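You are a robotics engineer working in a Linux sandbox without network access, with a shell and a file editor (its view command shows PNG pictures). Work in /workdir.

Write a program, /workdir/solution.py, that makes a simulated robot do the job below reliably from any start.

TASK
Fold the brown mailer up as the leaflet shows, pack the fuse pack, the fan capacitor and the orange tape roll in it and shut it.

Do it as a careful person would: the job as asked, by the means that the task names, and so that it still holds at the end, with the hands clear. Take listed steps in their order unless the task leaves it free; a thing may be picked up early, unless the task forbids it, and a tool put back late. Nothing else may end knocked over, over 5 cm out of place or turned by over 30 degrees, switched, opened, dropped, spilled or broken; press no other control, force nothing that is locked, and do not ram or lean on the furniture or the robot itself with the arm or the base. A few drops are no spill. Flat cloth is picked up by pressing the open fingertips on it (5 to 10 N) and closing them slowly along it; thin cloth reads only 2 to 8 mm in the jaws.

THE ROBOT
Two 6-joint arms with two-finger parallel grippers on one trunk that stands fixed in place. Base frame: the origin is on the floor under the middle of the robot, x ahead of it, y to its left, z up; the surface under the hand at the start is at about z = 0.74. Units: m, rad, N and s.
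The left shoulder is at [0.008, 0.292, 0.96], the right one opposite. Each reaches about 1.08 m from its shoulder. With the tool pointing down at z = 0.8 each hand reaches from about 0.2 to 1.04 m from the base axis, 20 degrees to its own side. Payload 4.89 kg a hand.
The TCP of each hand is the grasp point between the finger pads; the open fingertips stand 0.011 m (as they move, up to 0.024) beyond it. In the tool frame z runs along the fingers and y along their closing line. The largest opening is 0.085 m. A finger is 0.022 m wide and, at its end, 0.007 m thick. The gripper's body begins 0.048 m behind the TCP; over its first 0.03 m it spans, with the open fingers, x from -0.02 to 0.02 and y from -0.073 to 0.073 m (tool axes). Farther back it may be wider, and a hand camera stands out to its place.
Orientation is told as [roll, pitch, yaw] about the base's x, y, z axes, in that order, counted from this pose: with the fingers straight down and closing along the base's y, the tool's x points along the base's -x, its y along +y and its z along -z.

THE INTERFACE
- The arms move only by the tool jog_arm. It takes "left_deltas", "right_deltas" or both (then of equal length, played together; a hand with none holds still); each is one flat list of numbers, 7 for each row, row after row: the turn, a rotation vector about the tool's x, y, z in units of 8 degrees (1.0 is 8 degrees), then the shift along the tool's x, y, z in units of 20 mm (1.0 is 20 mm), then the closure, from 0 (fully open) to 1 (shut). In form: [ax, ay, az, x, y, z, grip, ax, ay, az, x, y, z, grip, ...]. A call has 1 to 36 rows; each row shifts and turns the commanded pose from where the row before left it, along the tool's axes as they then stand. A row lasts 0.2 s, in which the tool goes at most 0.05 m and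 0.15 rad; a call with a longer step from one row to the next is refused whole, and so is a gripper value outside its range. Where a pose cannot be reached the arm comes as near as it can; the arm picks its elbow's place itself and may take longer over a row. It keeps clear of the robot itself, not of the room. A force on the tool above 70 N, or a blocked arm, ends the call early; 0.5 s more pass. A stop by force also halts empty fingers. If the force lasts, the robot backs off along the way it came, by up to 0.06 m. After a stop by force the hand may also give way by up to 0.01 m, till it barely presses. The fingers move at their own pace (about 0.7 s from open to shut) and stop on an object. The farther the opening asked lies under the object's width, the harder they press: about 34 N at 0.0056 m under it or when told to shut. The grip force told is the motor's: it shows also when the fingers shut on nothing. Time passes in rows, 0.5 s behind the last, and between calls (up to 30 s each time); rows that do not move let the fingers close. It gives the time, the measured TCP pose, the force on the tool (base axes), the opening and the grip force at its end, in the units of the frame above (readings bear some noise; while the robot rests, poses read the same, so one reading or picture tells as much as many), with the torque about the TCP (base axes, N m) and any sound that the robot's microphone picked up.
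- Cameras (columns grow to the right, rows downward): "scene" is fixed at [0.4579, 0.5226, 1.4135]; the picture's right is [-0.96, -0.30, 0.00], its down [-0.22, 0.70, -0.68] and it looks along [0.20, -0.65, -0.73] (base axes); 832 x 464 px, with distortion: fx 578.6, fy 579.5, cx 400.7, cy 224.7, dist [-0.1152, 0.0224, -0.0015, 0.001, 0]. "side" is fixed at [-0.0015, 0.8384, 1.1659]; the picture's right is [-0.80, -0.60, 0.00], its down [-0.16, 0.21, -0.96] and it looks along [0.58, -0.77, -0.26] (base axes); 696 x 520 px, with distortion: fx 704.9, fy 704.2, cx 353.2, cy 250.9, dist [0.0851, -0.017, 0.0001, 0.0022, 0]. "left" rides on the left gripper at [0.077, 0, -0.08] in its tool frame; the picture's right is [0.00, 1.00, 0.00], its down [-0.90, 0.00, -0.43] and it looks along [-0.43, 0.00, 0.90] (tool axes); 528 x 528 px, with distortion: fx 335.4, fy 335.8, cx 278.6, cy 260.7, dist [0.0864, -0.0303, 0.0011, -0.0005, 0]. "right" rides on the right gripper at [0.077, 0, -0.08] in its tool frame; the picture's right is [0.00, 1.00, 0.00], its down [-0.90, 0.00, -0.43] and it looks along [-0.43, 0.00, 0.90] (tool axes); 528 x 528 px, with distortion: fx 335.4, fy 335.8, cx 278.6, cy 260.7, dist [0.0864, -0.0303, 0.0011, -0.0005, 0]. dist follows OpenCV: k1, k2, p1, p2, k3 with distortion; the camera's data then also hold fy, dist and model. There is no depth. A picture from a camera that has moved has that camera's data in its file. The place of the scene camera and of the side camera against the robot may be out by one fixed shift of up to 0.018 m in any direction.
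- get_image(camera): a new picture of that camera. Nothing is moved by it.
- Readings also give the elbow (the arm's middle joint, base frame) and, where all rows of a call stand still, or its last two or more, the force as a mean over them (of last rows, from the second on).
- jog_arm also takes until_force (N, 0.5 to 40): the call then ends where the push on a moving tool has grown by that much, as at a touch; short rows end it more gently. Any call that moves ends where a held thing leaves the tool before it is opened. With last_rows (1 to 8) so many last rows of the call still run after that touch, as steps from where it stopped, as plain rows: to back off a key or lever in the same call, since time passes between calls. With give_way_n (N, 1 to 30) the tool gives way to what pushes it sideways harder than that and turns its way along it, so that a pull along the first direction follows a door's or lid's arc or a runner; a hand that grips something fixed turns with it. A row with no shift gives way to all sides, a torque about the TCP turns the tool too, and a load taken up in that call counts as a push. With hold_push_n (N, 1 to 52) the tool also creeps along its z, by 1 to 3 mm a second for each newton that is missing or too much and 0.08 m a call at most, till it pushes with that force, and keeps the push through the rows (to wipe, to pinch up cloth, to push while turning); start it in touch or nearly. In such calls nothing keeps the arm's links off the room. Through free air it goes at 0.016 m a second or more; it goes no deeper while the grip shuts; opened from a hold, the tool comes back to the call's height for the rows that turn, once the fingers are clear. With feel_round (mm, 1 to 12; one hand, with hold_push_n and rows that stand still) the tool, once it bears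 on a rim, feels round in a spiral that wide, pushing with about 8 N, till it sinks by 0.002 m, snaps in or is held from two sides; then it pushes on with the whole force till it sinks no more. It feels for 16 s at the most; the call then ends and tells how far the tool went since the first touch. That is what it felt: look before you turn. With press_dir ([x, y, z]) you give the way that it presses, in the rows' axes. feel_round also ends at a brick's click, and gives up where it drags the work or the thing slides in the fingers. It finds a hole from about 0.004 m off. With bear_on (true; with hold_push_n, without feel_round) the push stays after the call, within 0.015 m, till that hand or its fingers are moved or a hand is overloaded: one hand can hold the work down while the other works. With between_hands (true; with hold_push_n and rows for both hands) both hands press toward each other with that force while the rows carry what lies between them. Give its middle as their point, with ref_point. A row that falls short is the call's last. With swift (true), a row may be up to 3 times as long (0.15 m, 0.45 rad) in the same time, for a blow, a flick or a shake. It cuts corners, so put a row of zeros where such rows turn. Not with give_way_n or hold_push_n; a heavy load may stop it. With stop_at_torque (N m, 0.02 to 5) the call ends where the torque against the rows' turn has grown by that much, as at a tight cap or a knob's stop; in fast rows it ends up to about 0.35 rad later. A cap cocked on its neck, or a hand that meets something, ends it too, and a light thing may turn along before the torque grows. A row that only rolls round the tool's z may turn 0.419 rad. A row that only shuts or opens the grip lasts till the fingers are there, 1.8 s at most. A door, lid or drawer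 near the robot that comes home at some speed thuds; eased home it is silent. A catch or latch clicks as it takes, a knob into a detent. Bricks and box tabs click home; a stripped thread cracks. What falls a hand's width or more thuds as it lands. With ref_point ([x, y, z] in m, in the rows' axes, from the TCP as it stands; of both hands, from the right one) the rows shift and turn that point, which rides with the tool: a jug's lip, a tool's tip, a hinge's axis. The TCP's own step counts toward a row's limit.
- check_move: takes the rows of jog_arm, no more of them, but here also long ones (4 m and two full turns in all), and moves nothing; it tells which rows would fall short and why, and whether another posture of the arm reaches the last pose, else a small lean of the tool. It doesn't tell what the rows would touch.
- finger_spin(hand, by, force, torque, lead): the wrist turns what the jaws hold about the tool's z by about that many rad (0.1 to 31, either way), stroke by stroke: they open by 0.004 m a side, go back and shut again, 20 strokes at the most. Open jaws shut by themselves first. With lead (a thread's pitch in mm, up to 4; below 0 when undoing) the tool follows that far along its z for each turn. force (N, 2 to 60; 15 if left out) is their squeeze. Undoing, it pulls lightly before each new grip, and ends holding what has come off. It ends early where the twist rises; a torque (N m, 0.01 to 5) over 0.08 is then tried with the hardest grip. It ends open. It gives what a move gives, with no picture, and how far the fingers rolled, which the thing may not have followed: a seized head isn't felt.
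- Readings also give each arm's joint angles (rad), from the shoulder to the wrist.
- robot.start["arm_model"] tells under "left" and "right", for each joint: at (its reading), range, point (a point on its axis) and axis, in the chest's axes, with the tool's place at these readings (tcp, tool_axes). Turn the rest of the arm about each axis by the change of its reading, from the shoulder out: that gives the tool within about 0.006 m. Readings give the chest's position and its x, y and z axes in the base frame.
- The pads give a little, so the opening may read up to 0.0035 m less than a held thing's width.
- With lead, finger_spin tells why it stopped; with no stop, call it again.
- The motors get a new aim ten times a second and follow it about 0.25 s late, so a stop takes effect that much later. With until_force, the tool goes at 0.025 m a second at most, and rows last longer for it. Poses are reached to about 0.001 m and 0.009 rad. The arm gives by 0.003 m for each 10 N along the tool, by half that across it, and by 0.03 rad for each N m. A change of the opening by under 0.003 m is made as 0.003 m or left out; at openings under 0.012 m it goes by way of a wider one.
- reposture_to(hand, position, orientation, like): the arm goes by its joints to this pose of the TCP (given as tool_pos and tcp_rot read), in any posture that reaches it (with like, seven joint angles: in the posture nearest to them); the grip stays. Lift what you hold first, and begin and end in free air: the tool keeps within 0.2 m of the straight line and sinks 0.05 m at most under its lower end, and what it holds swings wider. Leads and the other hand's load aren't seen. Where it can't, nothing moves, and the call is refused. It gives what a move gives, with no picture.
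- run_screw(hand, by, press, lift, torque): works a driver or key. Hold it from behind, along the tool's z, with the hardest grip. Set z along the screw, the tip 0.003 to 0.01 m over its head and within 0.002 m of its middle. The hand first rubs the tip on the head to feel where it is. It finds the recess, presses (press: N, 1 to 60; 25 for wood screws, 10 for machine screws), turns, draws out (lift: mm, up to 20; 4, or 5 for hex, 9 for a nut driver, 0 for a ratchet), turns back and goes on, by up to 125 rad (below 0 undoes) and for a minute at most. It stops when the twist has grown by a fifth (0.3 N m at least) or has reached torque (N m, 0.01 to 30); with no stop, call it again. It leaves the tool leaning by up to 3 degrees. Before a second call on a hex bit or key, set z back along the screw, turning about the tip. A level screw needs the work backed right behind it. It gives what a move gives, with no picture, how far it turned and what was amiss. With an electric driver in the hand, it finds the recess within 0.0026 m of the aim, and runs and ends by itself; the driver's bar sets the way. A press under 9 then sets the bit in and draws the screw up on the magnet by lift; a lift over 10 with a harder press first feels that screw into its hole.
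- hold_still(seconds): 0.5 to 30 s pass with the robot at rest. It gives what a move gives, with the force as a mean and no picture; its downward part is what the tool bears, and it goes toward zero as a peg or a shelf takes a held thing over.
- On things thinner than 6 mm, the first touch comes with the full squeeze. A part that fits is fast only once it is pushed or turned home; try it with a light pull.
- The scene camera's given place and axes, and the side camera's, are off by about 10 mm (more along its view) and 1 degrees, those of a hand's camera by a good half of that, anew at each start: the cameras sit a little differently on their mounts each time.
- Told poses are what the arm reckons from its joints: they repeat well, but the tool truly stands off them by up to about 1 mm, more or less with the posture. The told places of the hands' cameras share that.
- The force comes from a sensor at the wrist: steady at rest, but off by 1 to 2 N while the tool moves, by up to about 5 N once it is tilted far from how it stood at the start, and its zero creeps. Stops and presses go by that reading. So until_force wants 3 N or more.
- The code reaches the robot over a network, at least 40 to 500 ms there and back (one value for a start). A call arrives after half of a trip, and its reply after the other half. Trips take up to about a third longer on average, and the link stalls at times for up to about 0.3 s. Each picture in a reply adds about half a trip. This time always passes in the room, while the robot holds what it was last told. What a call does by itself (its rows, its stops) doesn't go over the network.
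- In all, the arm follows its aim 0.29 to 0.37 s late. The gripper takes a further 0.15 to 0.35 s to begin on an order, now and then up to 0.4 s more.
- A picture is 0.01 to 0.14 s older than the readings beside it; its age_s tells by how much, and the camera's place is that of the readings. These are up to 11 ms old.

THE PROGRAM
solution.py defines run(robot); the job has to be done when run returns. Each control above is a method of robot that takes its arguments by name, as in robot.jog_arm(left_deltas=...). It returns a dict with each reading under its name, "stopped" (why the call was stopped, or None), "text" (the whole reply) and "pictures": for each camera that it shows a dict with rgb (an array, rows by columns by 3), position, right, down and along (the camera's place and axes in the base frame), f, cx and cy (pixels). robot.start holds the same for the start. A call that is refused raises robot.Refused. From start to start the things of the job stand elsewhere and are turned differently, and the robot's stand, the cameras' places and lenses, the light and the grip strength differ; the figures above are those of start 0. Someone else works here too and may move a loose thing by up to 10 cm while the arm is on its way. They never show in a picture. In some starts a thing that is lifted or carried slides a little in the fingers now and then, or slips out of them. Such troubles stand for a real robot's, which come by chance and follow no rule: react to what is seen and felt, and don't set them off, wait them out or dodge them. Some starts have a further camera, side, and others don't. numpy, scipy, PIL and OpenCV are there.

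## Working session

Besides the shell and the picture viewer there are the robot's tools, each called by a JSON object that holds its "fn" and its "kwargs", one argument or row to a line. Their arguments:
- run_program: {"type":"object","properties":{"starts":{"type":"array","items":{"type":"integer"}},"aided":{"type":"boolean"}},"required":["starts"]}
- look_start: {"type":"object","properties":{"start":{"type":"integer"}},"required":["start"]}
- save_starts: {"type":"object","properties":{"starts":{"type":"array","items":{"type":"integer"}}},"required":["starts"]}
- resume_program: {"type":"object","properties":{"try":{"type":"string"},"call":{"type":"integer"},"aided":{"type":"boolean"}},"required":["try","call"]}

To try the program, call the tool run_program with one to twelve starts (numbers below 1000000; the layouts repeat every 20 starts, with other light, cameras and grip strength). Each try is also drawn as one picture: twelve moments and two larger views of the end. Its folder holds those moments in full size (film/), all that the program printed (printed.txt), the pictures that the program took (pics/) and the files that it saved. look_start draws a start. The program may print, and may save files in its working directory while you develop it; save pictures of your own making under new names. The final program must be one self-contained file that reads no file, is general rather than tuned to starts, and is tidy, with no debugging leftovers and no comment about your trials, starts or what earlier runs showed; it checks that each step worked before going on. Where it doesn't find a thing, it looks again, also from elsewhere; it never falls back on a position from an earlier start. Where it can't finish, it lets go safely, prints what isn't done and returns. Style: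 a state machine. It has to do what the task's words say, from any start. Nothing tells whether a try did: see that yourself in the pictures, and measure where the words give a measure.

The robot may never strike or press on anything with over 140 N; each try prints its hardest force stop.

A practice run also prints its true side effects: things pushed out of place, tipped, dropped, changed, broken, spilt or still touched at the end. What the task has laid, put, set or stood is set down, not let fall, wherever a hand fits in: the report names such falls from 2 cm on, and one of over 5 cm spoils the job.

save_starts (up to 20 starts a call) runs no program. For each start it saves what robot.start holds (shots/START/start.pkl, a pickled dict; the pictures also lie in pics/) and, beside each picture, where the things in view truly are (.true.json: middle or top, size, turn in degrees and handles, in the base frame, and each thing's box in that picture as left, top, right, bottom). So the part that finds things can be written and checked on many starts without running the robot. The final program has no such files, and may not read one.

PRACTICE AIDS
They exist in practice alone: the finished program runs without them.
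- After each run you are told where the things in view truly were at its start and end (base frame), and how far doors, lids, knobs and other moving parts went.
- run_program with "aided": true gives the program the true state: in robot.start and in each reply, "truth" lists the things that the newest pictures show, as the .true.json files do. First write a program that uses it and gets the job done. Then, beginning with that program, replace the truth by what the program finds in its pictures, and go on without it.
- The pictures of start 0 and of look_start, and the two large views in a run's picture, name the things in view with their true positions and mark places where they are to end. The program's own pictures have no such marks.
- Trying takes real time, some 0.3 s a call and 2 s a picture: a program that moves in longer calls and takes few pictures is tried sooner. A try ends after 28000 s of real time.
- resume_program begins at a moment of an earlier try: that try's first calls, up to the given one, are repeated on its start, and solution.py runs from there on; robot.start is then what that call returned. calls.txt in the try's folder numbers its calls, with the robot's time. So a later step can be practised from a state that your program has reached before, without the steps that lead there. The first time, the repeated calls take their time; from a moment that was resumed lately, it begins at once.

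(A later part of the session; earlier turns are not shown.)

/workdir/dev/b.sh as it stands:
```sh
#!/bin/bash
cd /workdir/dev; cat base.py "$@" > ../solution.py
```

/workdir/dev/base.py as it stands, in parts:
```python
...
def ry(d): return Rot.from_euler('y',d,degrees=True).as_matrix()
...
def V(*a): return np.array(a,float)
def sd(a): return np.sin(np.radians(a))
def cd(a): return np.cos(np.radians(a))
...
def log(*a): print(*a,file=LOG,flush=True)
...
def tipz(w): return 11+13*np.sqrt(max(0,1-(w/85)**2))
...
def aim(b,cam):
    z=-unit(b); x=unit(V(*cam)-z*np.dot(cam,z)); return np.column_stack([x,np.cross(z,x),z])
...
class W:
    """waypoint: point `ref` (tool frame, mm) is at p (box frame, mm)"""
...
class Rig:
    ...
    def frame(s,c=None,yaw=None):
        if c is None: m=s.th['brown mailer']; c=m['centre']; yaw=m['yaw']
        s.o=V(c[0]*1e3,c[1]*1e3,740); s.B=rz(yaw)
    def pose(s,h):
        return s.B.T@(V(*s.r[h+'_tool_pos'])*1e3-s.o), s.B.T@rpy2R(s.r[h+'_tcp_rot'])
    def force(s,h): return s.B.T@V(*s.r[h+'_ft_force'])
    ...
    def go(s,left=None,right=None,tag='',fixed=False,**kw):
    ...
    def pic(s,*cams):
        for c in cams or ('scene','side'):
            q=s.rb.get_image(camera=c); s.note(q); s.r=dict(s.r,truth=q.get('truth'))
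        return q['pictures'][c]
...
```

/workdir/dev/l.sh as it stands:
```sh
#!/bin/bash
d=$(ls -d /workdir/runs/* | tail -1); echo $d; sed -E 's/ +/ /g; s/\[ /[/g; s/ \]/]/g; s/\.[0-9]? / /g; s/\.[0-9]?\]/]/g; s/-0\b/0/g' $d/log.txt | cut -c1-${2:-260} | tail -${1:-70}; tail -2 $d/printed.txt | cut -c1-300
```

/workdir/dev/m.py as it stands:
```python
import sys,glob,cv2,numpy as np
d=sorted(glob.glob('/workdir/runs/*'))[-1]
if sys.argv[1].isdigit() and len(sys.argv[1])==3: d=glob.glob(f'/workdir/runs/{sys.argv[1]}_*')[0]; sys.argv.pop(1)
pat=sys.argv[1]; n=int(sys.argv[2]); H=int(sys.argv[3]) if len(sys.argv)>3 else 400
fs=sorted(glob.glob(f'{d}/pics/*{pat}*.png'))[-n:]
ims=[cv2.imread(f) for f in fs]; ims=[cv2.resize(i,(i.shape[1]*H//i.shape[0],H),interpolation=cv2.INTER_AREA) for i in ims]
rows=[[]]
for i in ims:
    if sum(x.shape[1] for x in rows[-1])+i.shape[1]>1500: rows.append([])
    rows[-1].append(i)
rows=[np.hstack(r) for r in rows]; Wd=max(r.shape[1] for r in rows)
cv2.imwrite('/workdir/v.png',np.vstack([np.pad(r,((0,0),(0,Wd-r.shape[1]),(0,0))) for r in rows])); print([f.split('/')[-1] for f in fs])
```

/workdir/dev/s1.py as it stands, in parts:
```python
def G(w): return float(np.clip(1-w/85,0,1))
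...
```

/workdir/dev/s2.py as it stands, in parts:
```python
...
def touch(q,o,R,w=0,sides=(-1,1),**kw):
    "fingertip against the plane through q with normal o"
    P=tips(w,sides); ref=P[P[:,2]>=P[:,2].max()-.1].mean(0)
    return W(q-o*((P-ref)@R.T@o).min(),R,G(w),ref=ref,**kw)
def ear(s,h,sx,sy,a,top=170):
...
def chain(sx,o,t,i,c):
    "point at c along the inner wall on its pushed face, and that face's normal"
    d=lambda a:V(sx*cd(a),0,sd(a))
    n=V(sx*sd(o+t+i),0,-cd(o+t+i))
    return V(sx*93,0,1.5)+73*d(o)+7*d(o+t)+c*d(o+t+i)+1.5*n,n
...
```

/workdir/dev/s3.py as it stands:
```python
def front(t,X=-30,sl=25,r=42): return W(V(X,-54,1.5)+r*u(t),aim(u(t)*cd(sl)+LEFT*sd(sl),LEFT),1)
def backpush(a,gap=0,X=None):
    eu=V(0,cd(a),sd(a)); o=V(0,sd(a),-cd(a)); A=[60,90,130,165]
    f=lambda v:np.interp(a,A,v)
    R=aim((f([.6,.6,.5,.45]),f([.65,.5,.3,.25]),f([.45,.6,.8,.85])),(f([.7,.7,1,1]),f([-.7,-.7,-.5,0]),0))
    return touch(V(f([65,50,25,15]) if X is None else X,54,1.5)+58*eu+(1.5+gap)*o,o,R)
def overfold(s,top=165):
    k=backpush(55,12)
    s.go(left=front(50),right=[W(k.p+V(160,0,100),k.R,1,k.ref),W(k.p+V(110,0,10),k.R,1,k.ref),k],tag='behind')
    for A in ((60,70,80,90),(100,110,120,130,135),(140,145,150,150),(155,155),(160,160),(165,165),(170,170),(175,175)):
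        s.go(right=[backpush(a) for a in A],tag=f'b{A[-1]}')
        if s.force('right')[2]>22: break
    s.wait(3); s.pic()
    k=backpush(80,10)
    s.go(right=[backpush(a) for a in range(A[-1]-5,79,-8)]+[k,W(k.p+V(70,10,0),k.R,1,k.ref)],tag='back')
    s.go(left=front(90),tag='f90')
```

```bash
cd /workdir; cut -c1-110 runs/029_start3/calls.txt | tail -22; cat runs/029_start3/log.txt | tail -8
```

```text
74 143.9 s jog_arm
75 144.1 s get_image
76 144.4 s get_image
77 147.2 s jog_arm
78 149.2 s jog_arm
79 151.6 s jog_arm
80 153.9 s jog_arm
81 155.3 s jog_arm
82 157.9 s jog_arm
83 159.6 s jog_arm
84 161.6 s jog_arm
85 163.5 s jog_arm
86 164.9 s jog_arm
87 166.9 s jog_arm
88 168.0 s jog_arm
89 169.7 s jog_arm
90 171.3 s jog_arm
91 171.6 s get_image
92 171.9 s get_image
93 174.5 s jog_arm
94 174.8 s get_image
95 175.1 s get_image
t55 w0.0721 r: [43.8 -0.2 68.1] e[ 0.3 -0.2  1.1] F [-1.7  0.8  2.1] [1.  1.5 3.2] F90 B82 L-7 rfe96 rbe91 ro90 rt78 ri26 |[-2  0  1] -92 t0 
t70 w0.0576 r: [53.9 -0.2 46.3] e[ 0.  -0.2  0.8] F [-0.1  0.4  2.9] [-0.6  0.8  2.6] F90 B82 L-7 rfe96 rbe90 ro90 rt81 ri56 |[-1  0  1] -92 t0 
t85 w0.0413 r: [71.9  0.3 33.5] e[-1.3  0.3  1.8] F [0.2 0.9 0.4] [-1.6  0.2  1.1] F90 B83 L-7 rfe89 rbe89 ro89 rt84 ri84 |[-1  0  2] -92 t0 stopped in row 3 (right hand): the held thing left the tool; the commanded pose is now the measured one
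t85 w0.0413+ r: [72.2  0.1 33. ] e[-1.1  0.1  1.3] F [ 1.4  1.6 -0.7] [-2.6  0.7  3. ] F90 B83 L-7 rfe89 rbe89 ro89 rt84 ri84 |[-1  0  2] -92 t0 
t90 w0.0196 r: [78.  -0.6 32.1] e[-2.7 -0.6  2.6] F [ 6.4  2.2 -0.8] [-8.6 -0.9  4.8] F90 B83 L-7 rfe89 rbe89 ro89 rt82 ri86 |[1 0 1] -93 t0 
shut r: [78.2 -0.6 32.2] e[-2.4 -0.6  2.7] F [ 6.   1.9 -0.8] [-6.4 -2.1  5.5] F90 B83 L-7 rfe89 rbe89 ro89 rt81 ri88 |[1 0 1] -93 t0 
0.018
free r: [102.3  -1.  144.2] e[ 1.2 -0.4 -0.2] F [-0.  1.  0.] [ 0.3  0.6 -0.3] F90 B82 L-7 rfe89 rbe87 ro51 rt48 ri51 |[-1  0  2] -92 t0 
```

View /workdir/v.png

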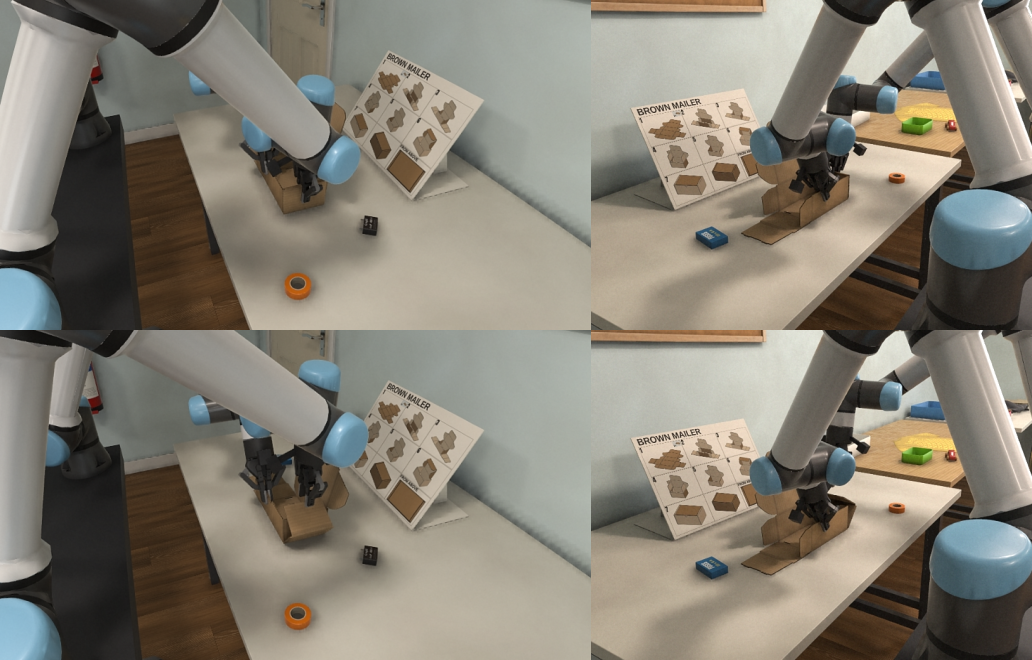

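```bash
cd /workdir/dev; cat > e11.py <<'E'
def run(robot):
    s=Rig(robot); s.frame([0.58,0.0],-92); s.pic(); s.g['left']=1
    h='right'; sx=1
    def T(t): return aim((sx*sd(t),0,cd(t)),(0,-1,0))
    inner=(1,) if (T(0)[:,1]@V(sx,0,0))<0 else (-1,)
    def at(o,t,c,tau,w=0):
        q,n=chain(sx,o,t,t,c); return touch(q,n,T(tau),w,inner)
    def vee(t,tau,c=45,gap=1):
        w=60
        for _ in range(4):
            k=at(90,t,c,tau,w); outer=k.p+k.R@(V(0,-inner[0]*w/2,tipz(w))-k.ref)
            w=np.clip(w+(94.5+gap-sx*outer[0])/cd(tau),3,80)
        return at(90,t,c,tau,w)
    def jaw(x,z,w,tau=0,g=None): return W((sx*x,0,z),T(tau),G(w) if g is None else g,(0,0,tipz(max(w,10))),v=8)
    s.go(right=[vee(75,15),vee(80,12),vee(80,12)],tag='t80')
    for a in ((81,28,32,8),(82,20,30,5),(82,15,28,3),(85,15,22,2),(87,15,16,0),(89,15,12,0),(89.5,15,10,0,1)):
        s.go(right=[jaw(*a)]*3,tag=f'{a}'); log(s.r[h+'_width'],s.r[h+'_grasp_force'])
    s.pic()
    for z in (17,19,15,12,9):
        s.go(right=[jaw(89.5,z,10,0,1)]*3,tag=f'z{z}'); log(s.r[h+'_width'],s.r[h+'_grasp_force'])
    p,R=s.pose(h); s.go(**{h:[W(p,R,G(30),(0,0,0))]*4+[W(p+V(0,0,90),R,G(30),(0,0,0))]},tag='free'); s.pic()
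E
./b.sh s1.py s2.py s3.py e11.py
```

```text
(no output)
```

{"fn": "resume_program", "kwargs": {
  "try": "029_start3",
  "call": 86,
  "aided": true
}}

```text
start 3: the program ran to its end; ended at 190 s after 20 calls; force stops 0; side effects: pk box front is still touched; picture: runs/030_start3/film.png
truly, at the start (base frame, m): brown mailer middle [0.502, -0.002, 0.741], turned -92.0 degrees; fuse pack middle [0.675, 0.303, 0.749], turned -14.0 degrees; brown mailer inside top [0.506, -0.002, 0.743], turned -92.0 degrees; fan capacitor middle [0.686, -0.216, 0.749], turned 53.0 degrees; orange tape roll middle [0.462, -0.308, 0.749], turned -75.0 degrees; brown mailer left lid wing middle [0.684, 0.102, 0.741], turned to 0.0 degrees (shut 90.0, open 0.0); brown mailer left back ear middle [0.594, 0.109, 0.741], turned to 0.0 degrees (shut 90.0, open 0.0); brown mailer left inner wall middle [0.508, 0.207, 0.741], turned to 0.0 degrees (shut 90.0, open 0.0); brown mailer left wall top middle [0.507, 0.168, 0.741], turned to 0.0 degrees (shut 90.0, open 0.0); brown mailer left outer wall middle [0.506, 0.128, 0.741], turned to -0.0 degrees (shut 90.0, open 0.0); brown mailer lid middle [0.682, -0.007, 0.741], turned to -0.0 degrees (shut 90.0, open 0.0); brown mailer tuck flap middle [0.767, -0.01, 0.741], turned to -0.0 degrees (shut 90.0, open 0.0); brown mailer back wall middle [0.593, -0.005, 0.741], turned to -0.0 degrees (shut 90.0, open 0.0); mailer leaflet middle [0.956, 0.023, 0.873], turned -94.0 degrees; brown mailer left front ear middle [0.416, 0.114, 0.741], turned to -0.0 degrees (shut 90.0, open 0.0); brown mailer right inner wall middle [0.496, -0.211, 0.741], turned to 0.0 degrees (shut 90.0, open 0.0)
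truly, at the end (base frame, m): brown mailer middle [0.58, 0.001, 0.742], turned -92.0 degrees; fuse pack middle [0.675, 0.303, 0.749], turned -14.0 degrees; brown mailer inside top [0.584, 0.001, 0.743], turned -92.0 degrees; fan capacitor middle [0.686, -0.216, 0.749], turned 53.0 degrees; orange tape roll middle [0.462, -0.308, 0.749], turned -75.0 degrees; brown mailer front wall middle [0.526, 0.003, 0.778], turned to 89.9 degrees (shut 90.0, open 0.0); brown mailer right wall top middle [0.577, -0.089, 0.816], turned to 73.1 degrees (shut 90.0, open 0.0); brown mailer right lid wing middle [0.652, -0.111, 0.864], turned to 0.2 degrees (shut 90.0, open 0.0); brown mailer left front ear middle [0.531, 0.117, 0.777], turned to 0.1 degrees (shut 90.0, open 0.0); brown mailer right inner wall middle [0.577, -0.085, 0.781], turned to 106.1 degrees (shut 90.0, open 0.0); brown mailer right outer wall middle [0.577, -0.092, 0.778], turned to 89.8 degrees (shut 90.0, open 0.0); brown mailer right back ear middle [0.611, -0.09, 0.779], turned to 89.5 degrees (shut 90.0, open 0.0); brown mailer right front ear middle [0.547, -0.088, 0.777], turned to 89.5 degrees (shut 90.0, open 0.0); brown mailer lid middle [0.657, -0.002, 0.865], turned to -7.4 degrees (shut 90.0, open 0.0); brown mailer back wall middle [0.639, -0.001, 0.778], turned to 82.8 degrees (shut 90.0, open 0.0); brown mailer left outer wall middle [0.585, 0.131, 0.742], turned to 0.4 degrees (shut 90.0, open 0.0)
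truly, parts that move: brown mailer left lid wing turns from 90 (shut) to 0 (open) degrees: 0 at the start, 0 to 0.1 on the way, 0.1 at the end; brown mailer left back ear turns from 90 (shut) to 0 (open) degrees: 0 at the start, -13.6 to 0 on the way, -13.6 at the end; brown mailer left inner wall turns from 90 (shut) to 0 (open) degrees: 0 at the start, 0 to 0 on the way, 0 at the end; brown mailer left wall top turns from 90 (shut) to 0 (open) degrees: 0 at the start, 0 to 0.1 on the way, 0.1 at the end; brown mailer left outer wall turns from 90 (shut) to 0 (open) degrees: -0 at the start, -0 to 2.6 on the way, 0.4 at the end; brown mailer lid turns from 90 (shut) to 0 (open) degrees: -0 at the start, -7.5 to -0 on the way, -7.4 at the end; brown mailer tuck flap turns from 90 (shut) to 0 (open) degrees: -0 at the start, -0 to -0 on the way, -0 at the end; brown mailer back wall turns from 90 (shut) to 0 (open) degrees: -0 at the start, -0 to 92.6 on the way, 82.8 at the end
```

```bash
cd /workdir; dev/l.sh 60 220; python3 dev/m.py s 4 330
```

```text
/workdir/runs/030_start3
t80 r: [65 0 35] e[0 0 0] F [0 0 4] [-1 0 1] F90 B83 L-7 rfe93 rbe89 ro90 rt85 ri76 |[-1 0 2] -92 t0 
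(81, 28, 32, 8) r: [80 0 28] e[0 0 0] F [0 1 2] [0 0 1] F90 B83 L-7 rfe92 rbe89 ro89 rt85 ri71 |[-1 0 1] -92 t0 
0.0324 0.3
(82, 20, 30, 5) r: [82 0 20] e[0 0 0] F [1 1 2] [-1 0 0] F90 B83 L-7 rfe90 rbe89 ro89 rt87 ri76 |[-1 0 1] -92 t0 
0.0296 1.0
(82, 15, 28, 3) r: [82 0 15] e[0 0 0] F [0 0 2] [-1 0 0] F90 B83 L-7 rfe90 rbe89 ro89 rt87 ri77 |[-1 0 2] -92 t0 
0.0296 1.1
(85, 15, 22, 2) r: [83 0 14] e[-1 0 0] F [3 0 1] [-4 0 0] F90 B83 L-7 rfe89 rbe89 ro89 rt84 ri83 |[0 0 2] -93 t0 
0.0228 2.6
(87, 15, 16, 0) r: [85 0 15] e[-1 0 0] F [3 0 1] [-3 0 2] F90 B83 L-7 rfe89 rbe89 ro89 rt76 ri95 |[0 0 1] -93 t0 
0.0188 5.5
(89, 15, 12, 0) r: [87 0 15] e[-1 0 0] F [3 0 1] [-2 0 3] F90 B83 lbe-14 rfe90 rbe89 ro90 rt71 ri103 |[0 0 1] -93 t0 
0.0152 7.0
(89.5, 15, 10, 0, 1) r: [89 0 16] e[0 0 1] F [2 0 1] [0 -1 4] F90 B83 lbe-14 rfe90 rbe90 ro90 rt70 ri110 |[-1 0 1] -92 t0 
0.0096 13.7
z17 r: [89 0 16] e[0 0 -1] F [1 0 2] [-1 0 0] F90 B83 lbe-14 rfe90 rbe90 ro90 rt70 ri110 |[-1 0 1] -92 t0 
0.0096 13.2
z19 r: [89 0 17] e[0 0 -1] F [0 0 2] [0 1 -3] F90 B83 lbe-14 rfe90 rbe90 ro90 rt69 ri111 |[0 0 2] -92 t0 
0.0096 14.0
z15 r: [88 0 15] e[0 0 0] F [0 0 2] [0 0 2] F90 B83 lbe-14 rfe90 rbe90 ro90 rt70 ri110 |[-1 0 2] -92 t0 
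0.0092 13.3
z12 r: [88 0 15] e[0 0 3] F [0 0 0] [-1 0 9] F90 B83 lbe-14 rfe90 rbe90 ro90 rt70 ri110 |[-1 0 2] -92 t0 
0.0092 13.3
z9 r: [88 0 15] e[0 0 6] F [0 0 2] [0 -2 15] F90 B83 lbe-14 rfe90 rbe90 ro90 rt72 ri108 |[-1 0 2] -92 t0 
0.0092 13.0
free r: [89 0 129] e[0 0 0] F [0 0 2] [0 0 0] F90 B83 L-7 rfe90 rbe90 ro90 rt73 ri106 |[-1 0 2] -92 t0 
['126_scene.png', '127_side.png', '135_scene.png', '136_side.png']
```

```bash
cd /workdir/dev; cat > e12.py <<'E'
def run(robot):
    s=Rig(robot); s.frame([0.58,0.0],-92); s.pic(); s.g['left']=1
    log(s.r['left_grasp_force'],s.r['left_width'])
    h='right'; sx=1
    def T(t): return aim((sx*sd(t),0,cd(t)),(0,-1,0))
    s.go(right=[W((88,0,110),T(0),1)]*4+[W((88,0,84),T(0),1)],tag='over')
    for z in (78,76,74,72,70,68,66,64):
        s.go(right=[W((88,0,z),T(0),1)]*2,tag=f'z{z}')
        if s.force(h)[2]>38: break
    s.go(right=[W((88,0,130),T(0),1)],tag='up'); s.pic('scene','right')
E
./b.sh s1.py s2.py s3.py e12.py; tail -3 ../runs/030_start3/calls.txt
```

```text
104 189.3 s jog_arm
105 189.6 s get_image
106 189.9 s get_image
```

{"fn": "resume_program", "kwargs": {
  "try": "030_start3",
  "call": 104,
  "aided": true
}}

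```text
start 3: the program ran to its end; ended at 205 s after 14 calls; force stops 0; side effects: pk box front is still touched; picture: runs/031_start3/film.png
truly, at the start (base frame, m): brown mailer middle [0.502, -0.002, 0.741], turned -92.0 degrees; fuse pack middle [0.675, 0.303, 0.749], turned -14.0 degrees; brown mailer inside top [0.506, -0.002, 0.743], turned -92.0 degrees; fan capacitor middle [0.686, -0.216, 0.749], turned 53.0 degrees; orange tape roll middle [0.462, -0.308, 0.749], turned -75.0 degrees; brown mailer left lid wing middle [0.684, 0.102, 0.741], turned to 0.0 degrees (shut 90.0, open 0.0); brown mailer left back ear middle [0.594, 0.109, 0.741], turned to 0.0 degrees (shut 90.0, open 0.0); brown mailer left inner wall middle [0.508, 0.207, 0.741], turned to 0.0 degrees (shut 90.0, open 0.0); brown mailer left wall top middle [0.507, 0.168, 0.741], turned to 0.0 degrees (shut 90.0, open 0.0); brown mailer left outer wall middle [0.506, 0.128, 0.741], turned to -0.0 degrees (shut 90.0, open 0.0); brown mailer lid middle [0.682, -0.007, 0.741], turned to -0.0 degrees (shut 90.0, open 0.0); brown mailer tuck flap middle [0.767, -0.01, 0.741], turned to -0.0 degrees (shut 90.0, open 0.0); brown mailer back wall middle [0.593, -0.005, 0.741], turned to -0.0 degrees (shut 90.0, open 0.0); mailer leaflet middle [0.956, 0.023, 0.873], turned -94.0 degrees; brown mailer left front ear middle [0.416, 0.114, 0.741], turned to -0.0 degrees (shut 90.0, open 0.0); brown mailer right inner wall middle [0.496, -0.211, 0.741], turned to 0.0 degrees (shut 90.0, open 0.0)
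truly, at the end (base frame, m): brown mailer middle [0.58, 0.001, 0.742], turned -92.0 degrees; fuse pack middle [0.675, 0.303, 0.749], turned -14.0 degrees; brown mailer inside top [0.584, 0.001, 0.743], turned -92.0 degrees; fan capacitor middle [0.686, -0.216, 0.749], turned 53.0 degrees; orange tape roll middle [0.462, -0.308, 0.749], turned -75.0 degrees; brown mailer front wall middle [0.526, 0.003, 0.778], turned to 89.9 degrees (shut 90.0, open 0.0); brown mailer right lid wing middle [0.641, -0.11, 0.866], turned to 0.2 degrees (shut 90.0, open 0.0); brown mailer right wall top middle [0.577, -0.089, 0.815], turned to 88.8 degrees (shut 90.0, open 0.0); brown mailer left front ear middle [0.531, 0.117, 0.777], turned to 0.1 degrees (shut 90.0, open 0.0); brown mailer lid middle [0.645, -0.001, 0.866], turned to -7.5 degrees (shut 90.0, open 0.0); brown mailer right inner wall middle [0.577, -0.085, 0.779], turned to 90.7 degrees (shut 90.0, open 0.0); brown mailer right outer wall middle [0.577, -0.092, 0.778], turned to 89.6 degrees (shut 90.0, open 0.0); brown mailer back wall middle [0.635, -0.001, 0.778], turned to 88.0 degrees (shut 90.0, open 0.0); brown mailer right back ear middle [0.608, -0.09, 0.777], turned to 89.5 degrees (shut 90.0, open 0.0); brown mailer right front ear middle [0.547, -0.088, 0.777], turned to 89.5 degrees (shut 90.0, open 0.0); brown mailer left outer wall middle [0.585, 0.131, 0.742], turned to 0.4 degrees (shut 90.0, open 0.0)
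truly, parts that move: brown mailer left lid wing turns from 90 (shut) to 0 (open) degrees: 0 at the start, 0 to 0 on the way, 0 at the end; brown mailer left back ear turns from 90 (shut) to 0 (open) degrees: 0 at the start, -13.6 to 0 on the way, -13.6 at the end; brown mailer left inner wall turns from 90 (shut) to 0 (open) degrees: 0 at the start, 0 to 0 on the way, 0 at the end; brown mailer left wall top turns from 90 (shut) to 0 (open) degrees: 0 at the start, 0 to 0 on the way, 0 at the end; brown mailer left outer wall turns from 90 (shut) to 0 (open) degrees: -0 at the start, -0 to 0.5 on the way, 0.4 at the end; brown mailer lid turns from 90 (shut) to 0 (open) degrees: -0 at the start, -7.5 to -0 on the way, -7.5 at the end; brown mailer tuck flap turns from 90 (shut) to 0 (open) degrees: -0 at the start, -0 to -0 on the way, -0 at the end; brown mailer back wall turns from 90 (shut) to 0 (open) degrees: -0 at the start, -0 to 88 on the way, 88 at the end
```

```bash
cd /workdir; dev/l.sh 60 220; python3 dev/m.py "" 2 500
```

```text
/workdir/runs/031_start3
18 0.0027
over r: [87 0 83] e[0 0 0] F [0 1 0] [0 0 0] F90 B83 L-7 rfe90 rbe90 ro90 rt73 ri106 |[-1 0 2] -92 t0 
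z78 r: [87 0 77] e[0 0 0] F [0 1 0] [0 0 0] F90 B83 L-7 rfe90 rbe90 ro90 rt73 ri106 |[-1 0 2] -92 t0 
z76 r: [88 0 77] e[0 0 1] F [0 0 2] [0 0 2] F90 B83 L-7 rfe90 rbe90 ro90 rt76 ri104 |[-1 0 2] -92 t0 
z74 r: [88 0 76] e[0 0 2] F [0 2 1] [0 0 6] F90 B83 L-8 rfe90 rbe90 ro90 rt80 ri99 |[-1 0 2] -92 t0 heard: click, click
z72 r: [87 0 76] e[0 0 4] F [0 1 1] [0 -1 9] F90 B88 L-8 rfe90 rbe90 ro90 rt80 ri99 |[-1 0 2] -92 t0 
z70 r: [87 0 76] e[0 0 6] F [0 2 0] [0 -2 14] F90 B88 L-8 rfe90 rbe90 ro90 rt80 ri99 |[-1 0 2] -92 t0 
z68 r: [87 0 75] e[0 0 7] F [0 1 0] [0 -1 18] F90 B88 L-8 rfe90 rbe90 ro90 rt83 ri97 |[-1 0 2] -92 t0 
z66 r: [87 0 75] e[0 0 9] F [0 2 0] [0 -5 21] F90 B88 L-8 rfe90 rbe90 ro90 rt87 ri94 |[-1 0 2] -92 t0 
z64 r: [87 0 75] e[0 0 11] F [0 2 0] [0 -3 25] F90 B88 L-8 rfe90 rbe90 ro90 rt90 ri91 |[-1 0 2] -92 t0 
up r: [88 0 130] e[0 0 0] F [0 1 0] [0 0 0] F90 B88 L-8 rfe90 rbe90 ro90 rt89 ri91 |[-1 0 2] -92 t0 
['150_scene.png', '151_right.png']
```

```bash
cd /workdir/dev; cat > s4.py <<'E'
def TT(sx,t,lean=0): return aim((sx*sd(t),-sd(lean),cd(t)*cd(lean)),(0,-1,0))
def roll(s,h,sx):
    g='left' if h=='right' else 'right'
    T=lambda t:TT(sx,t)
    inner=(1,) if (T(0)[:,1]@V(sx,0,0))<0 else (-1,)
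    p,R=s.cmd.get(g) or s.pose(g); piv=V(-sx*(244 if sx>0 else 95),0,0); M=ry(-sx*4)
    s.go(**{g:W(piv+M@(p-piv)+V(0,0,3),M@R,ref=(0,0,0),v=6),h:W((sx*290,0,60),T(50),1)},tag='tilt')
    s.go(**{h:[W((sx*275,0,8),T(50),1),W((sx*236,0,8),T(50),1)]},tag='under')
    def at(o,t,c,tau,w=0):
        q,n=chain(sx,o,t,t,c); return touch(q,n,T(tau),w,inner)
    def up(psi,c,w):
        k=at(0,psi/2,c,50,w); k.p=k.p+V(0,0,26); return k
    def low(x,z,w,tau=50,**kw): return W((sx*x,0,z),T(tau),G(w),(0,-inner[0]*w/2,tipz(w)),**kw)
    for A in (((0,60,0),(15,60,0),(30,60,10)),((45,58,20),(60,54,30)),((75,50,40),(90,45,50),(100,42,50))):
        s.go(**{h:[up(*a) for a in A]},tag=f'psi{A[-1][0]}')
    s.go(**{h:[low(185,14,50,v=10),low(170,11,50,v=10),low(154,11,50,v=10)]},tag='in')
    s.go(**{g:W(p,R,ref=(0,0,0),v=6)},tag='lowered')
    def lift(o):
        w=np.interp(o,[10,90],[50,70]); r=np.interp(o,[10,45,90],[61,58,50])
        return touch(V(sx*(93+r*cd(o)+1.5*sd(o)),0,1.5+r*sd(o)-1.5*cd(o)),V(sx*sd(o),0,-cd(o)),T(50),w,(-inner[0],))
    for os_ in ((15,22,30,38,45),(52,60,67,75),(80,85,89)): s.go(**{h:[lift(o) for o in os_]},tag=f'o{os_[-1]}')
    def vee(t,tau,c=45,gap=1):
        w=60
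        for _ in range(4):
            k=at(90,t,c,tau,w); outer=k.p+k.R@(V(0,-inner[0]*w/2,tipz(w))-k.ref)
            w=np.clip(w+(94.5+gap-sx*outer[0])/cd(tau),3,80)
        return at(90,t,c,tau,w)
    for ts in ((35,40,45,50,55),(60,65,70),(75,80)):
        s.go(**{h:[vee(t,np.interp(t,[35,45,70,90],[45,38,18,8])) for t in ts]},tag=f't{ts[-1]} w{s.r[h+"_width"]}')
    def jaw(x,z,w,tau=0,g=None): return W((sx*x,0,z),T(tau),G(w) if g is None else g,(0,0,tipz(max(w,10))),v=8)
    for a in ((82,15,28,3),(85,15,20,2),(88,15,13,0),(89.5,16,10,0,1),(89.5,10,10,0,1)):
        s.go(**{h:[jaw(*a)]*3},tag=f'{a}'); log(s.r[h+'_width'],s.r[h+'_grasp_force'])
    p,R=s.pose(h); s.go(**{h:[W(p,R,G(22),(0,0,0))]*4+[W(p+V(0,0,75),R,G(22),(0,0,0))]},tag='free')
    s.go(**{h:[W((sx*88,0,92),T(0),1)]*4+[W((sx*88,0,78),T(0),1),W((sx*88,0,64),T(0),1,v=3)]},tag='press')
    s.go(**{h:[W((sx*88,0,100),T(0),1)]},tag='up')
E
cat > e13.py <<'E'
def run(robot):
    s=Rig(robot); s.frame([0.58,0.0],-92); s.pic(); s.g['left']=1
    R=TT(1,0,20)
    s.go(right=[W((89.5,5,100),R,G(30))]*3+[W((89.5,5,38),R,G(30))],tag='astride')
    s.go(right=[W((89.5,5,38),R,1)]*5,tag='hold'); log(s.r['right_width'],s.r['right_grasp_force'])
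    p,Q=s.pose('left'); s.go(left=[W(p,Q,G(25),(0,0,0))]*4+[W(p-Q[:,2]*70,Q,G(25),(0,0,0)),W((-200,-80,150),aim((-.76,0,.6),(0,-1,0)),1)],tag='off'); s.pic()
    ear(s,'left',-1,1,90); s.go(left=W((-200,-20,120),s.pose('left')[1])); ear(s,'left',-1,-1,90); s.pic()
    roll(s,'left',-1); s.pic()
E
./b.sh s1.py s2.py s3.py s4.py e13.py; tail -3 ../runs/031_start3/calls.txt
```

```text
116 203.8 s jog_arm
117 204.0 s get_image
118 204.4 s get_image
```

{"fn": "resume_program", "kwargs": {
  "try": "031_start3",
  "call": 116,
  "aided": true
}}

```text
start 3: the program ran to its end; ended at 291 s after 48 calls; force stops 0; side effects: pk box right side is still touched; pk box right inner is still touched; picture: runs/032_start3/film.png
truly, at the start (base frame, m): brown mailer middle [0.502, -0.002, 0.741], turned -92.0 degrees; fuse pack middle [0.675, 0.303, 0.749], turned -14.0 degrees; brown mailer inside top [0.506, -0.002, 0.743], turned -92.0 degrees; fan capacitor middle [0.686, -0.216, 0.749], turned 53.0 degrees; orange tape roll middle [0.462, -0.308, 0.749], turned -75.0 degrees; brown mailer left lid wing middle [0.684, 0.102, 0.741], turned to 0.0 degrees (shut 90.0, open 0.0); brown mailer left back ear middle [0.594, 0.109, 0.741], turned to 0.0 degrees (shut 90.0, open 0.0); brown mailer left inner wall middle [0.508, 0.207, 0.741], turned to 0.0 degrees (shut 90.0, open 0.0); brown mailer left wall top middle [0.507, 0.168, 0.741], turned to 0.0 degrees (shut 90.0, open 0.0); brown mailer left outer wall middle [0.506, 0.128, 0.741], turned to -0.0 degrees (shut 90.0, open 0.0); brown mailer lid middle [0.682, -0.007, 0.741], turned to -0.0 degrees (shut 90.0, open 0.0); brown mailer tuck flap middle [0.767, -0.01, 0.741], turned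 to -0.0 degrees (shut 90.0, open 0.0); brown mailer back wall middle [0.593, -0.005, 0.741], turned to -0.0 degrees (shut 90.0, open 0.0); mailer leaflet middle [0.956, 0.023, 0.873], turned -94.0 degrees; brown mailer left front ear middle [0.416, 0.114, 0.741], turned to -0.0 degrees (shut 90.0, open 0.0); brown mailer right inner wall middle [0.496, -0.211, 0.741], turned to 0.0 degrees (shut 90.0, open 0.0)
truly, at the end (base frame, m): brown mailer middle [0.58, 0.001, 0.742], turned -92.0 degrees; fuse pack middle [0.675, 0.303, 0.749], turned -14.0 degrees; brown mailer inside top [0.584, 0.001, 0.743], turned -92.0 degrees; fan capacitor middle [0.686, -0.216, 0.749], turned 53.0 degrees; orange tape roll middle [0.462, -0.308, 0.749], turned -75.0 degrees; brown mailer right wall top middle [0.577, -0.089, 0.815], turned to 87.6 degrees (shut 90.0, open 0.0); brown mailer right inner wall middle [0.577, -0.086, 0.779], turned to 92.7 degrees (shut 90.0, open 0.0); brown mailer right outer wall middle [0.577, -0.093, 0.779], turned to 89.7 degrees (shut 90.0, open 0.0); brown mailer right front ear middle [0.547, -0.088, 0.777], turned to 89.5 degrees (shut 90.0, open 0.0); brown mailer right back ear middle [0.607, -0.09, 0.777], turned to 89.5 degrees (shut 90.0, open 0.0); brown mailer left wall top middle [0.582, 0.091, 0.814], turned to 93.6 degrees (shut 90.0, open 0.0); brown mailer left lid wing middle [0.645, 0.108, 0.866], turned to -0.2 degrees (shut 90.0, open 0.0); brown mailer left outer wall middle [0.582, 0.094, 0.778], turned to 89.6 degrees (shut 90.0, open 0.0); brown mailer left front ear middle [0.552, 0.092, 0.777], turned to 89.5 degrees (shut 90.0, open 0.0); brown mailer right lid wing middle [0.639, -0.11, 0.866], turned to 0.2 degrees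 (shut 90.0, open 0.0); brown mailer front wall middle [0.526, 0.002, 0.778], turned to 89.9 degrees (shut 90.0, open 0.0)
truly, parts that move: brown mailer left lid wing turns from 90 (shut) to 0 (open) degrees: 0 at the start, -0.2 to 0.1 on the way, -0.2 at the end; brown mailer left back ear turns from 90 (shut) to 0 (open) degrees: 0 at the start, -13.6 to 170 on the way, 89.5 at the end; brown mailer left inner wall turns from 90 (shut) to 0 (open) degrees: 0 at the start, 0 to 109 on the way, 85.8 at the end; brown mailer left wall top turns from 90 (shut) to 0 (open) degrees: 0 at the start, 0 to 99.1 on the way, 93.6 at the end; brown mailer left outer wall turns from 90 (shut) to 0 (open) degrees: -0 at the start, -0 to 90.5 on the way, 89.6 at the end; brown mailer lid turns from 90 (shut) to 0 (open) degrees: -0 at the start, -7.5 to -0 on the way, -7.5 at the end; brown mailer tuck flap turns from 90 (shut) to 0 (open) degrees: -0 at the start, -0 to -0 on the way, -0 at the end; brown mailer back wall turns from 90 (shut) to 0 (open) degrees: -0 at the start, -0 to 88.7 on the way, 88.7 at the end
```

```bash
cd /workdir; dev/l.sh 60 220; python3 dev/m.py s 6 300
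```

```text
/workdir/runs/032_start3
astride r: [89 5 37] e[0 0 0] F [0 0 0] [0 0 0] F90 B88 L-8 rfe90 rbe90 ro90 rt89 ri91 |[-1 0 2] -92 t0 
hold r: [88 4 37] e[0 0 0] F [0 0 0] [0 0 0] F90 B88 L-8 rfe90 rbe90 ro90 rt89 ri92 |[-1 0 2] -92 t0 
0.0096 23.0
off l: [-200 -79 149] e[0 0 0] F [0 1 0] [0 1 0] F90 B88 L-8 rfe90 rbe90 ro90 rt89 ri92 |[-1 -1 2] -92 t0 
ear44 l: [-124 36 22] e[0 0 1] F [0 4 -1] [0 -1 -1] lbe39 rfe90 rbe90 ro90 rt89 ri92 |[-1 -3 2] -90 t0 
ear90 l: [-97 17 23] e[0 0 0] F [0 2 0] [1 0 -1] lbe89 rfe90 rbe90 ro90 rt89 ri92 |[-1 -2 2] -91 t0 
ear150 l: [-63 26 26] e[0 0 1] F [0 0 -1] [1 1 0] B89 lbe149 rfe90 rbe90 ro90 rt89 ri92 |[-1 0 2] -92 t0 
ear170 l: [-57 37 25] e[0 0 0] F [0 0 0] [1 1 0] B89 lbe170 rfe90 rbe90 ro90 rt89 ri92 |[-1 0 2] -92 t0 
wait F [0 0 0] [0 1 0] B89 lbe170 rfe90 rbe90 ro90 rt89 ri92 |[-1 0 2] -92 t0
back l: [-203 31 62] e[0 0 0] F [1 2 0] [0 0 0] F90 B89 rfe90 rbe90 ro90 rt89 ri92 |[-1 0 2] -92 t0 
ear44 l: [-123 -37 40] e[0 0 0] F [0 0 0] [1 2 0] lfe40 lbe97 rfe90 rbe90 ro90 rt89 ri92 |[-1 2 2] -93 t0 
ear90 l: [-96 -17 41] e[0 0 0] F [0 0 0] [1 1 0] lfe89 lbe97 rfe90 rbe90 ro90 rt89 ri92 |[-1 1 2] -92 t0 
ear150 l: [-64 -26 41] e[0 1 0] F [0 2 0] [1 0 0] F90 lfe146 lbe97 rfe90 rbe90 ro90 rt89 ri92 |[-1 -1 2] -91 t0 
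ear170 l: [-57 -36 41] e[0 0 0] F [0 3 -1] [0 0 0] F90 B89 lfe167 lbe97 rfe90 rbe90 ro90 rt89 ri92 |[-1 -2 2] -91 t0 
wait F [0 3 0] [0 0 0] F90 B89 lfe167 lbe97 rfe90 rbe90 ro90 rt89 ri92 |[-1 -2 2] -91 t0
back l: [-203 -31 81] e[0 0 0] F [1 1 -1] [0 0 0] F90 B89 L-8 rfe90 rbe90 ro90 rt89 ri92 |[-1 -1 2] -91 t0 
tilt l: [-289 0 59] e[0 0 0] r: [94 -3 63] e[0 0 0] F [1 1 0] [0 1 -1] F90 B89 L-8 rfe90 rbe90 ro90 rt89 ri92 |[0 -1 11] -91 t4 
under l: [-236 0 8] e[0 0 0] F [0 2 -1] [0 1 -1] F90 B89 lo1 rfe90 rbe90 ro90 rt89 ri92 |[0 -1 11] -91 t4 
psi30 l: [-231 0 48] e[0 0 0] F [0 2 -1] [0 1 -1] F90 B89 lo9 lt5 li4 rfe90 rbe90 ro90 rt89 ri92 |[-1 -1 12] -92 t5 
psi60 l: [-206 0 73] e[0 0 0] F [0 2 -2] [0 1 0] F90 B89 lo18 lt9 li8 rfe90 rbe90 ro90 rt89 ri92 |[0 -1 13] -91 t5 
psi100 l: [-166 0 75] e[0 0 0] F [-1 1 1] [2 0 -3] F90 B89 lo36 lt14 li13 rfe90 rbe90 ro90 rt88 ri92 |[1 -1 8] -91 t3 
in l: [-154 0 10] e[0 0 0] F [-1 1 -1] [1 0 -1] lfe95 lbe97 lo58 lt4 li3 rfe90 rbe90 ro90 rt88 ri92 |[0 -1 11] -92 t4 
lowered r: [89 -3 61] e[0 0 1] F [0 1 -2] [1 0 0] lfe95 lbe97 lo66 lt1 li1 rfe90 rbe90 ro90 rt88 ri92 |[-1 0 5] -92 t1 
o45 l: [-137 0 39] e[0 0 0] F [0 1 -1] [1 0 0] lfe95 lbe97 lo90 rfe90 rbe90 ro90 rt88 ri92 |[-1 0 3] -92 t1 
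o75 l: [-111 0 51] e[0 0 0] F [-2 1 -1] [3 0 -1] lfe95 lbe97 lo90 lt14 li10 rfe90 rbe90 ro90 rt88 ri92 |[0 0 3] -92 t1 
o89 l: [-98 0 52] e[0 0 0] F [-1 1 0] [3 0 -2] lfe95 lbe97 lo90 lt30 li13 rfe90 rbe90 ro90 rt88 ri93 |[-1 0 2] -92 t0 
t55 w0.0732 l: [-43 0 67] e[0 0 0] F [0 1 0] [0 0 -1] lfe95 lbe97 lo90 lt92 li9 rfe90 rbe90 ro90 rt88 ri93 |[-1 0 2] -92 t0 
t70 w0.0568 l: [-53 0 46] e[0 0 0] F [0 0 0] [1 1 -1] lfe95 lbe95 lo90 lt99 li36 rfe90 rbe90 ro90 rt88 ri93 |[-1 0 2] -92 t0 stopped in row 3 (left hand): the held thing left the tool; the commanded pose is now the measu
t70 w0.0568+ l: [-53 0 46] e[0 0 0] F [-1 0 3] [0 1 -1] lfe95 lbe95 lo90 lt99 li36 rfe90 rbe90 ro90 rt88 ri93 |[-1 0 2] -92 t0 
t80 w0.0392 l: [-65 0 35] e[0 0 0] F [1 0 2] [0 1 -1] lfe94 lbe94 lo90 lt99 li56 rfe90 rbe90 ro90 rt88 ri93 |[-1 0 2] -92 t0 
(82, 15, 28, 3) l: [-81 0 16] e[0 0 1] F [2 0 3] [-1 0 -1] lfe93 lbe92 lo90 lt99 li62 rfe90 rbe90 ro90 rt88 ri93 |[-1 0 2] -92 t0 
0.0284 2.9
(85, 15, 20, 2) l: [-83 0 16] e[1 0 1] F [4 0 3] [-3 0 -2] lfe89 lbe89 lo89 lt96 li67 rfe90 rbe90 ro90 rt88 ri93 |[-2 -1 2] -92 t0 
0.0268 12.8
(88, 15, 13, 0) l: [-86 0 17] e[1 0 2] F [1 0 5] [-2 0 -1] lfe89 lbe89 lo89 lt79 li90 rfe90 rbe90 ro90 rt88 ri93 |[-2 0 2] -92 t0 
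0.02 18.1
(89.5, 16, 10, 0, 1) l: [-90 0 17] e[0 0 1] F [-2 0 4] [2 0 -1] lfe90 lbe90 lo90 lt71 li109 rfe90 rbe90 ro90 rt88 ri93 |[0 0 2] -92 t0 
0.0092 18.6
(89.5, 10, 10, 0, 1) l: [-90 0 17] e[0 0 7] F [-3 -3 16] [3 1 -1] lfe90 lbe90 lo90 lt72 li108 rfe90 rbe90 ro90 rt88 ri93 |[0 0 2] -92 t0 
0.0092 18.3
free l: [-90 0 115] e[0 0 0] F [0 0 -1] [0 0 -1] lfe90 lbe90 lo90 lt79 li100 rfe90 rbe90 ro90 rt88 ri93 |[-1 0 2] -92 t0 
press l: [-87 0 74] e[0 0 10] F [0 -4 23] [0 1 -1] lfe90 lbe90 lo90 lt95 li86 rfe90 rbe90 ro90 rt88 ri93 |[-1 0 2] -92 t0 heard: click, click
up l: [-88 0 100] e[0 0 0] F [0 0 -1] [1 0 0] lfe90 lbe90 lo90 lt94 li86 rfe90 rbe90 ro90 rt88 ri93 |[-1 0 2] -92 t0 
['157_scene.png', '158_side.png', '176_scene.png', '177_side.png', '202_scene.png', '203_side.png']
```

View /workdir/v.png

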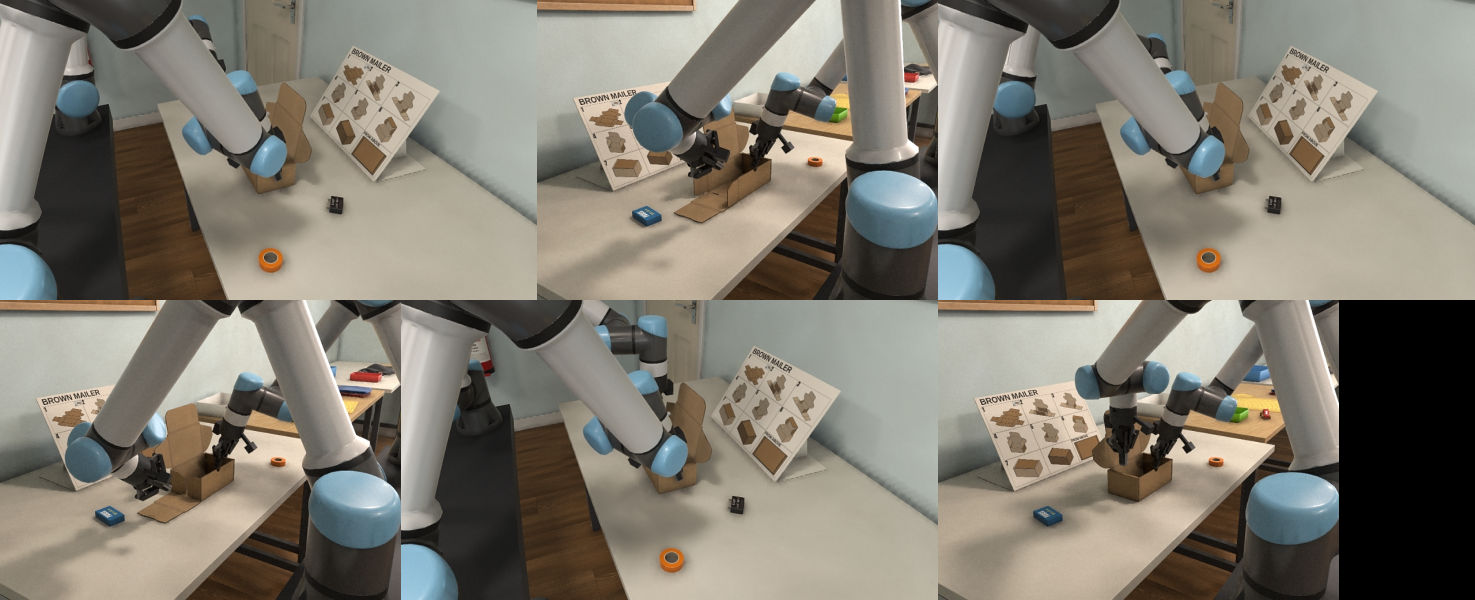

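```bash
cd /workdir; ls pics | head -30; ls runs/003_start2/pics | head; ls runs/002_start3/pics | head -30
```

```text
000_left.json
000_left.png
000_right.json
000_right.png
000_scene.json
000_scene.png
000_side.json
000_side.png
004_scene.json
004_scene.png
000_left.json
000_left.png
000_right.json
000_right.png
000_scene.json
000_scene.png
000_side.json
000_side.png
003_left.json
003_left.png
006_left.json
006_left.png
008_left.json
008_left.png
010_left.json
010_left.png
013_left.json
013_left.png
014_scene.json
014_scene.png
015_side.json
015_side.png
```

```bash
cd /workdir; cat dev/vis.py; cat dev/r3.py; ls runs/003_start2/pics runs/002_start3/pics | tr '\n' ' '
```

```text
import numpy as np, cv2, pickle
def proj(p,P):
    P=np.asarray(P,float); d=P-np.array(p['position'])
    z=d@np.array(p['along']); x=d@np.array(p['right'])/z; y=d@np.array(p['down'])/z
    k1,k2,p1,p2,k3=p['dist']; r2=x*x+y*y; s=1+k1*r2+k2*r2*r2+k3*r2**3
    u=p['f']*(x*s+2*p1*x*y+p2*(r2+2*x*x))+p['cx']; v=p['fy']*(y*s+p1*(r2+2*y*y)+2*p2*x*y)+p['cy']
    bad=(z<0.01)|(r2>2.0)
    return np.stack([np.where(bad,-1e4,u),np.where(bad,-1e4,v)],-1)
def rect(p,o,ex,ey,xr,yr,res):
    X,Y=np.meshgrid(np.arange(xr[0],xr[1],res),np.arange(yr[1],yr[0],-res))
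    uv=proj(p,np.array(o)+X[...,None]*np.array(ex)+Y[...,None]*np.array(ey)).astype(np.float32)
    return cv2.remap(np.ascontiguousarray(p['rgb'][...,::-1]),uv[...,0],uv[...,1],cv2.INTER_CUBIC)
from vis import *
ims=[]
for i in range(20):
    s=pickle.load(open(f'../shots/{i}/start.pkl','rb'))
    L=[rect(s['pictures'][c],[0,0,.74],[0,-1,0],[1,0,0],(-.8,.8),(.2,1.3),.004) for c in ('scene','side','left','right')]
    im=L[0].copy()
    for l in L[1:]:
        m=(im.max(2)<60)&(l.max(2)>60); im[m]=l[m]
    for x in np.arange(.3,1.3,.1):
        for y in np.arange(-.7,.8,.1): cv2.circle(im,(int((y+.8)/.004+.5),int((1.3-x)/.004+.5)),2 if abs(y)<.01 and abs(x%.5-.25)>.2 else 0,(0,0,255),-1)
    cv2.putText(im,str(i),(5,20),0,.7,(0,255,255),2)
    ims.append(im)
cv2.imwrite('../v.png',np.vstack([np.hstack(ims[i*4:i*4+4]) for i in range(5)]))
runs/002_start3/pics: 000_left.json 000_left.png 000_right.json 000_right.png 000_scene.json 000_scene.png 000_side.json 000_side.png 003_left.json 003_left.png 006_left.json 006_left.png 008_left.json 008_left.png 010_left.json 010_left.png 013_left.json 013_left.png 014_scene.json 014_scene.png 015_side.json 015_side.png  runs/003_start2/pics: 000_left.json 000_left.png 000_right.json 000_right.png 000_scene.json 000_scene.png 000_side.json 000_side.png 004_scene.json 004_scene.png 005_side.json 005_side.png 030_scene.json 030_scene.png 031_side.json 031_side.png 
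```

```bash
cd /workdir; python3 - <<'E'
import cv2,numpy as np,glob
fs=sorted(glob.glob('runs/002_start3/pics/0*_left.png'))[1:]
ims=[cv2.imread(f) for f in fs]
ims.append(ims[0]*0)
cv2.imwrite('v.png',np.vstack([np.hstack(ims[:3]),np.hstack(ims[3:6])]))
E
cat runs/002_start3/pics/003_left.json
```

```text
{"position": [0.5428, 0.0011, 1.0853], "right": [0.0009, 1.0, 0.0036], "down": [1.0, -0.0009, 0.0084], "along": [0.0084, 0.0036, -1.0], "f": 335.4, "cx": 278.6, "cy": 260.7, "fy": 335.8, "dist": [0.0864, -0.0303, 0.0011, -0.0005, 0], "model": "radial", "age_s": 0.036}
```

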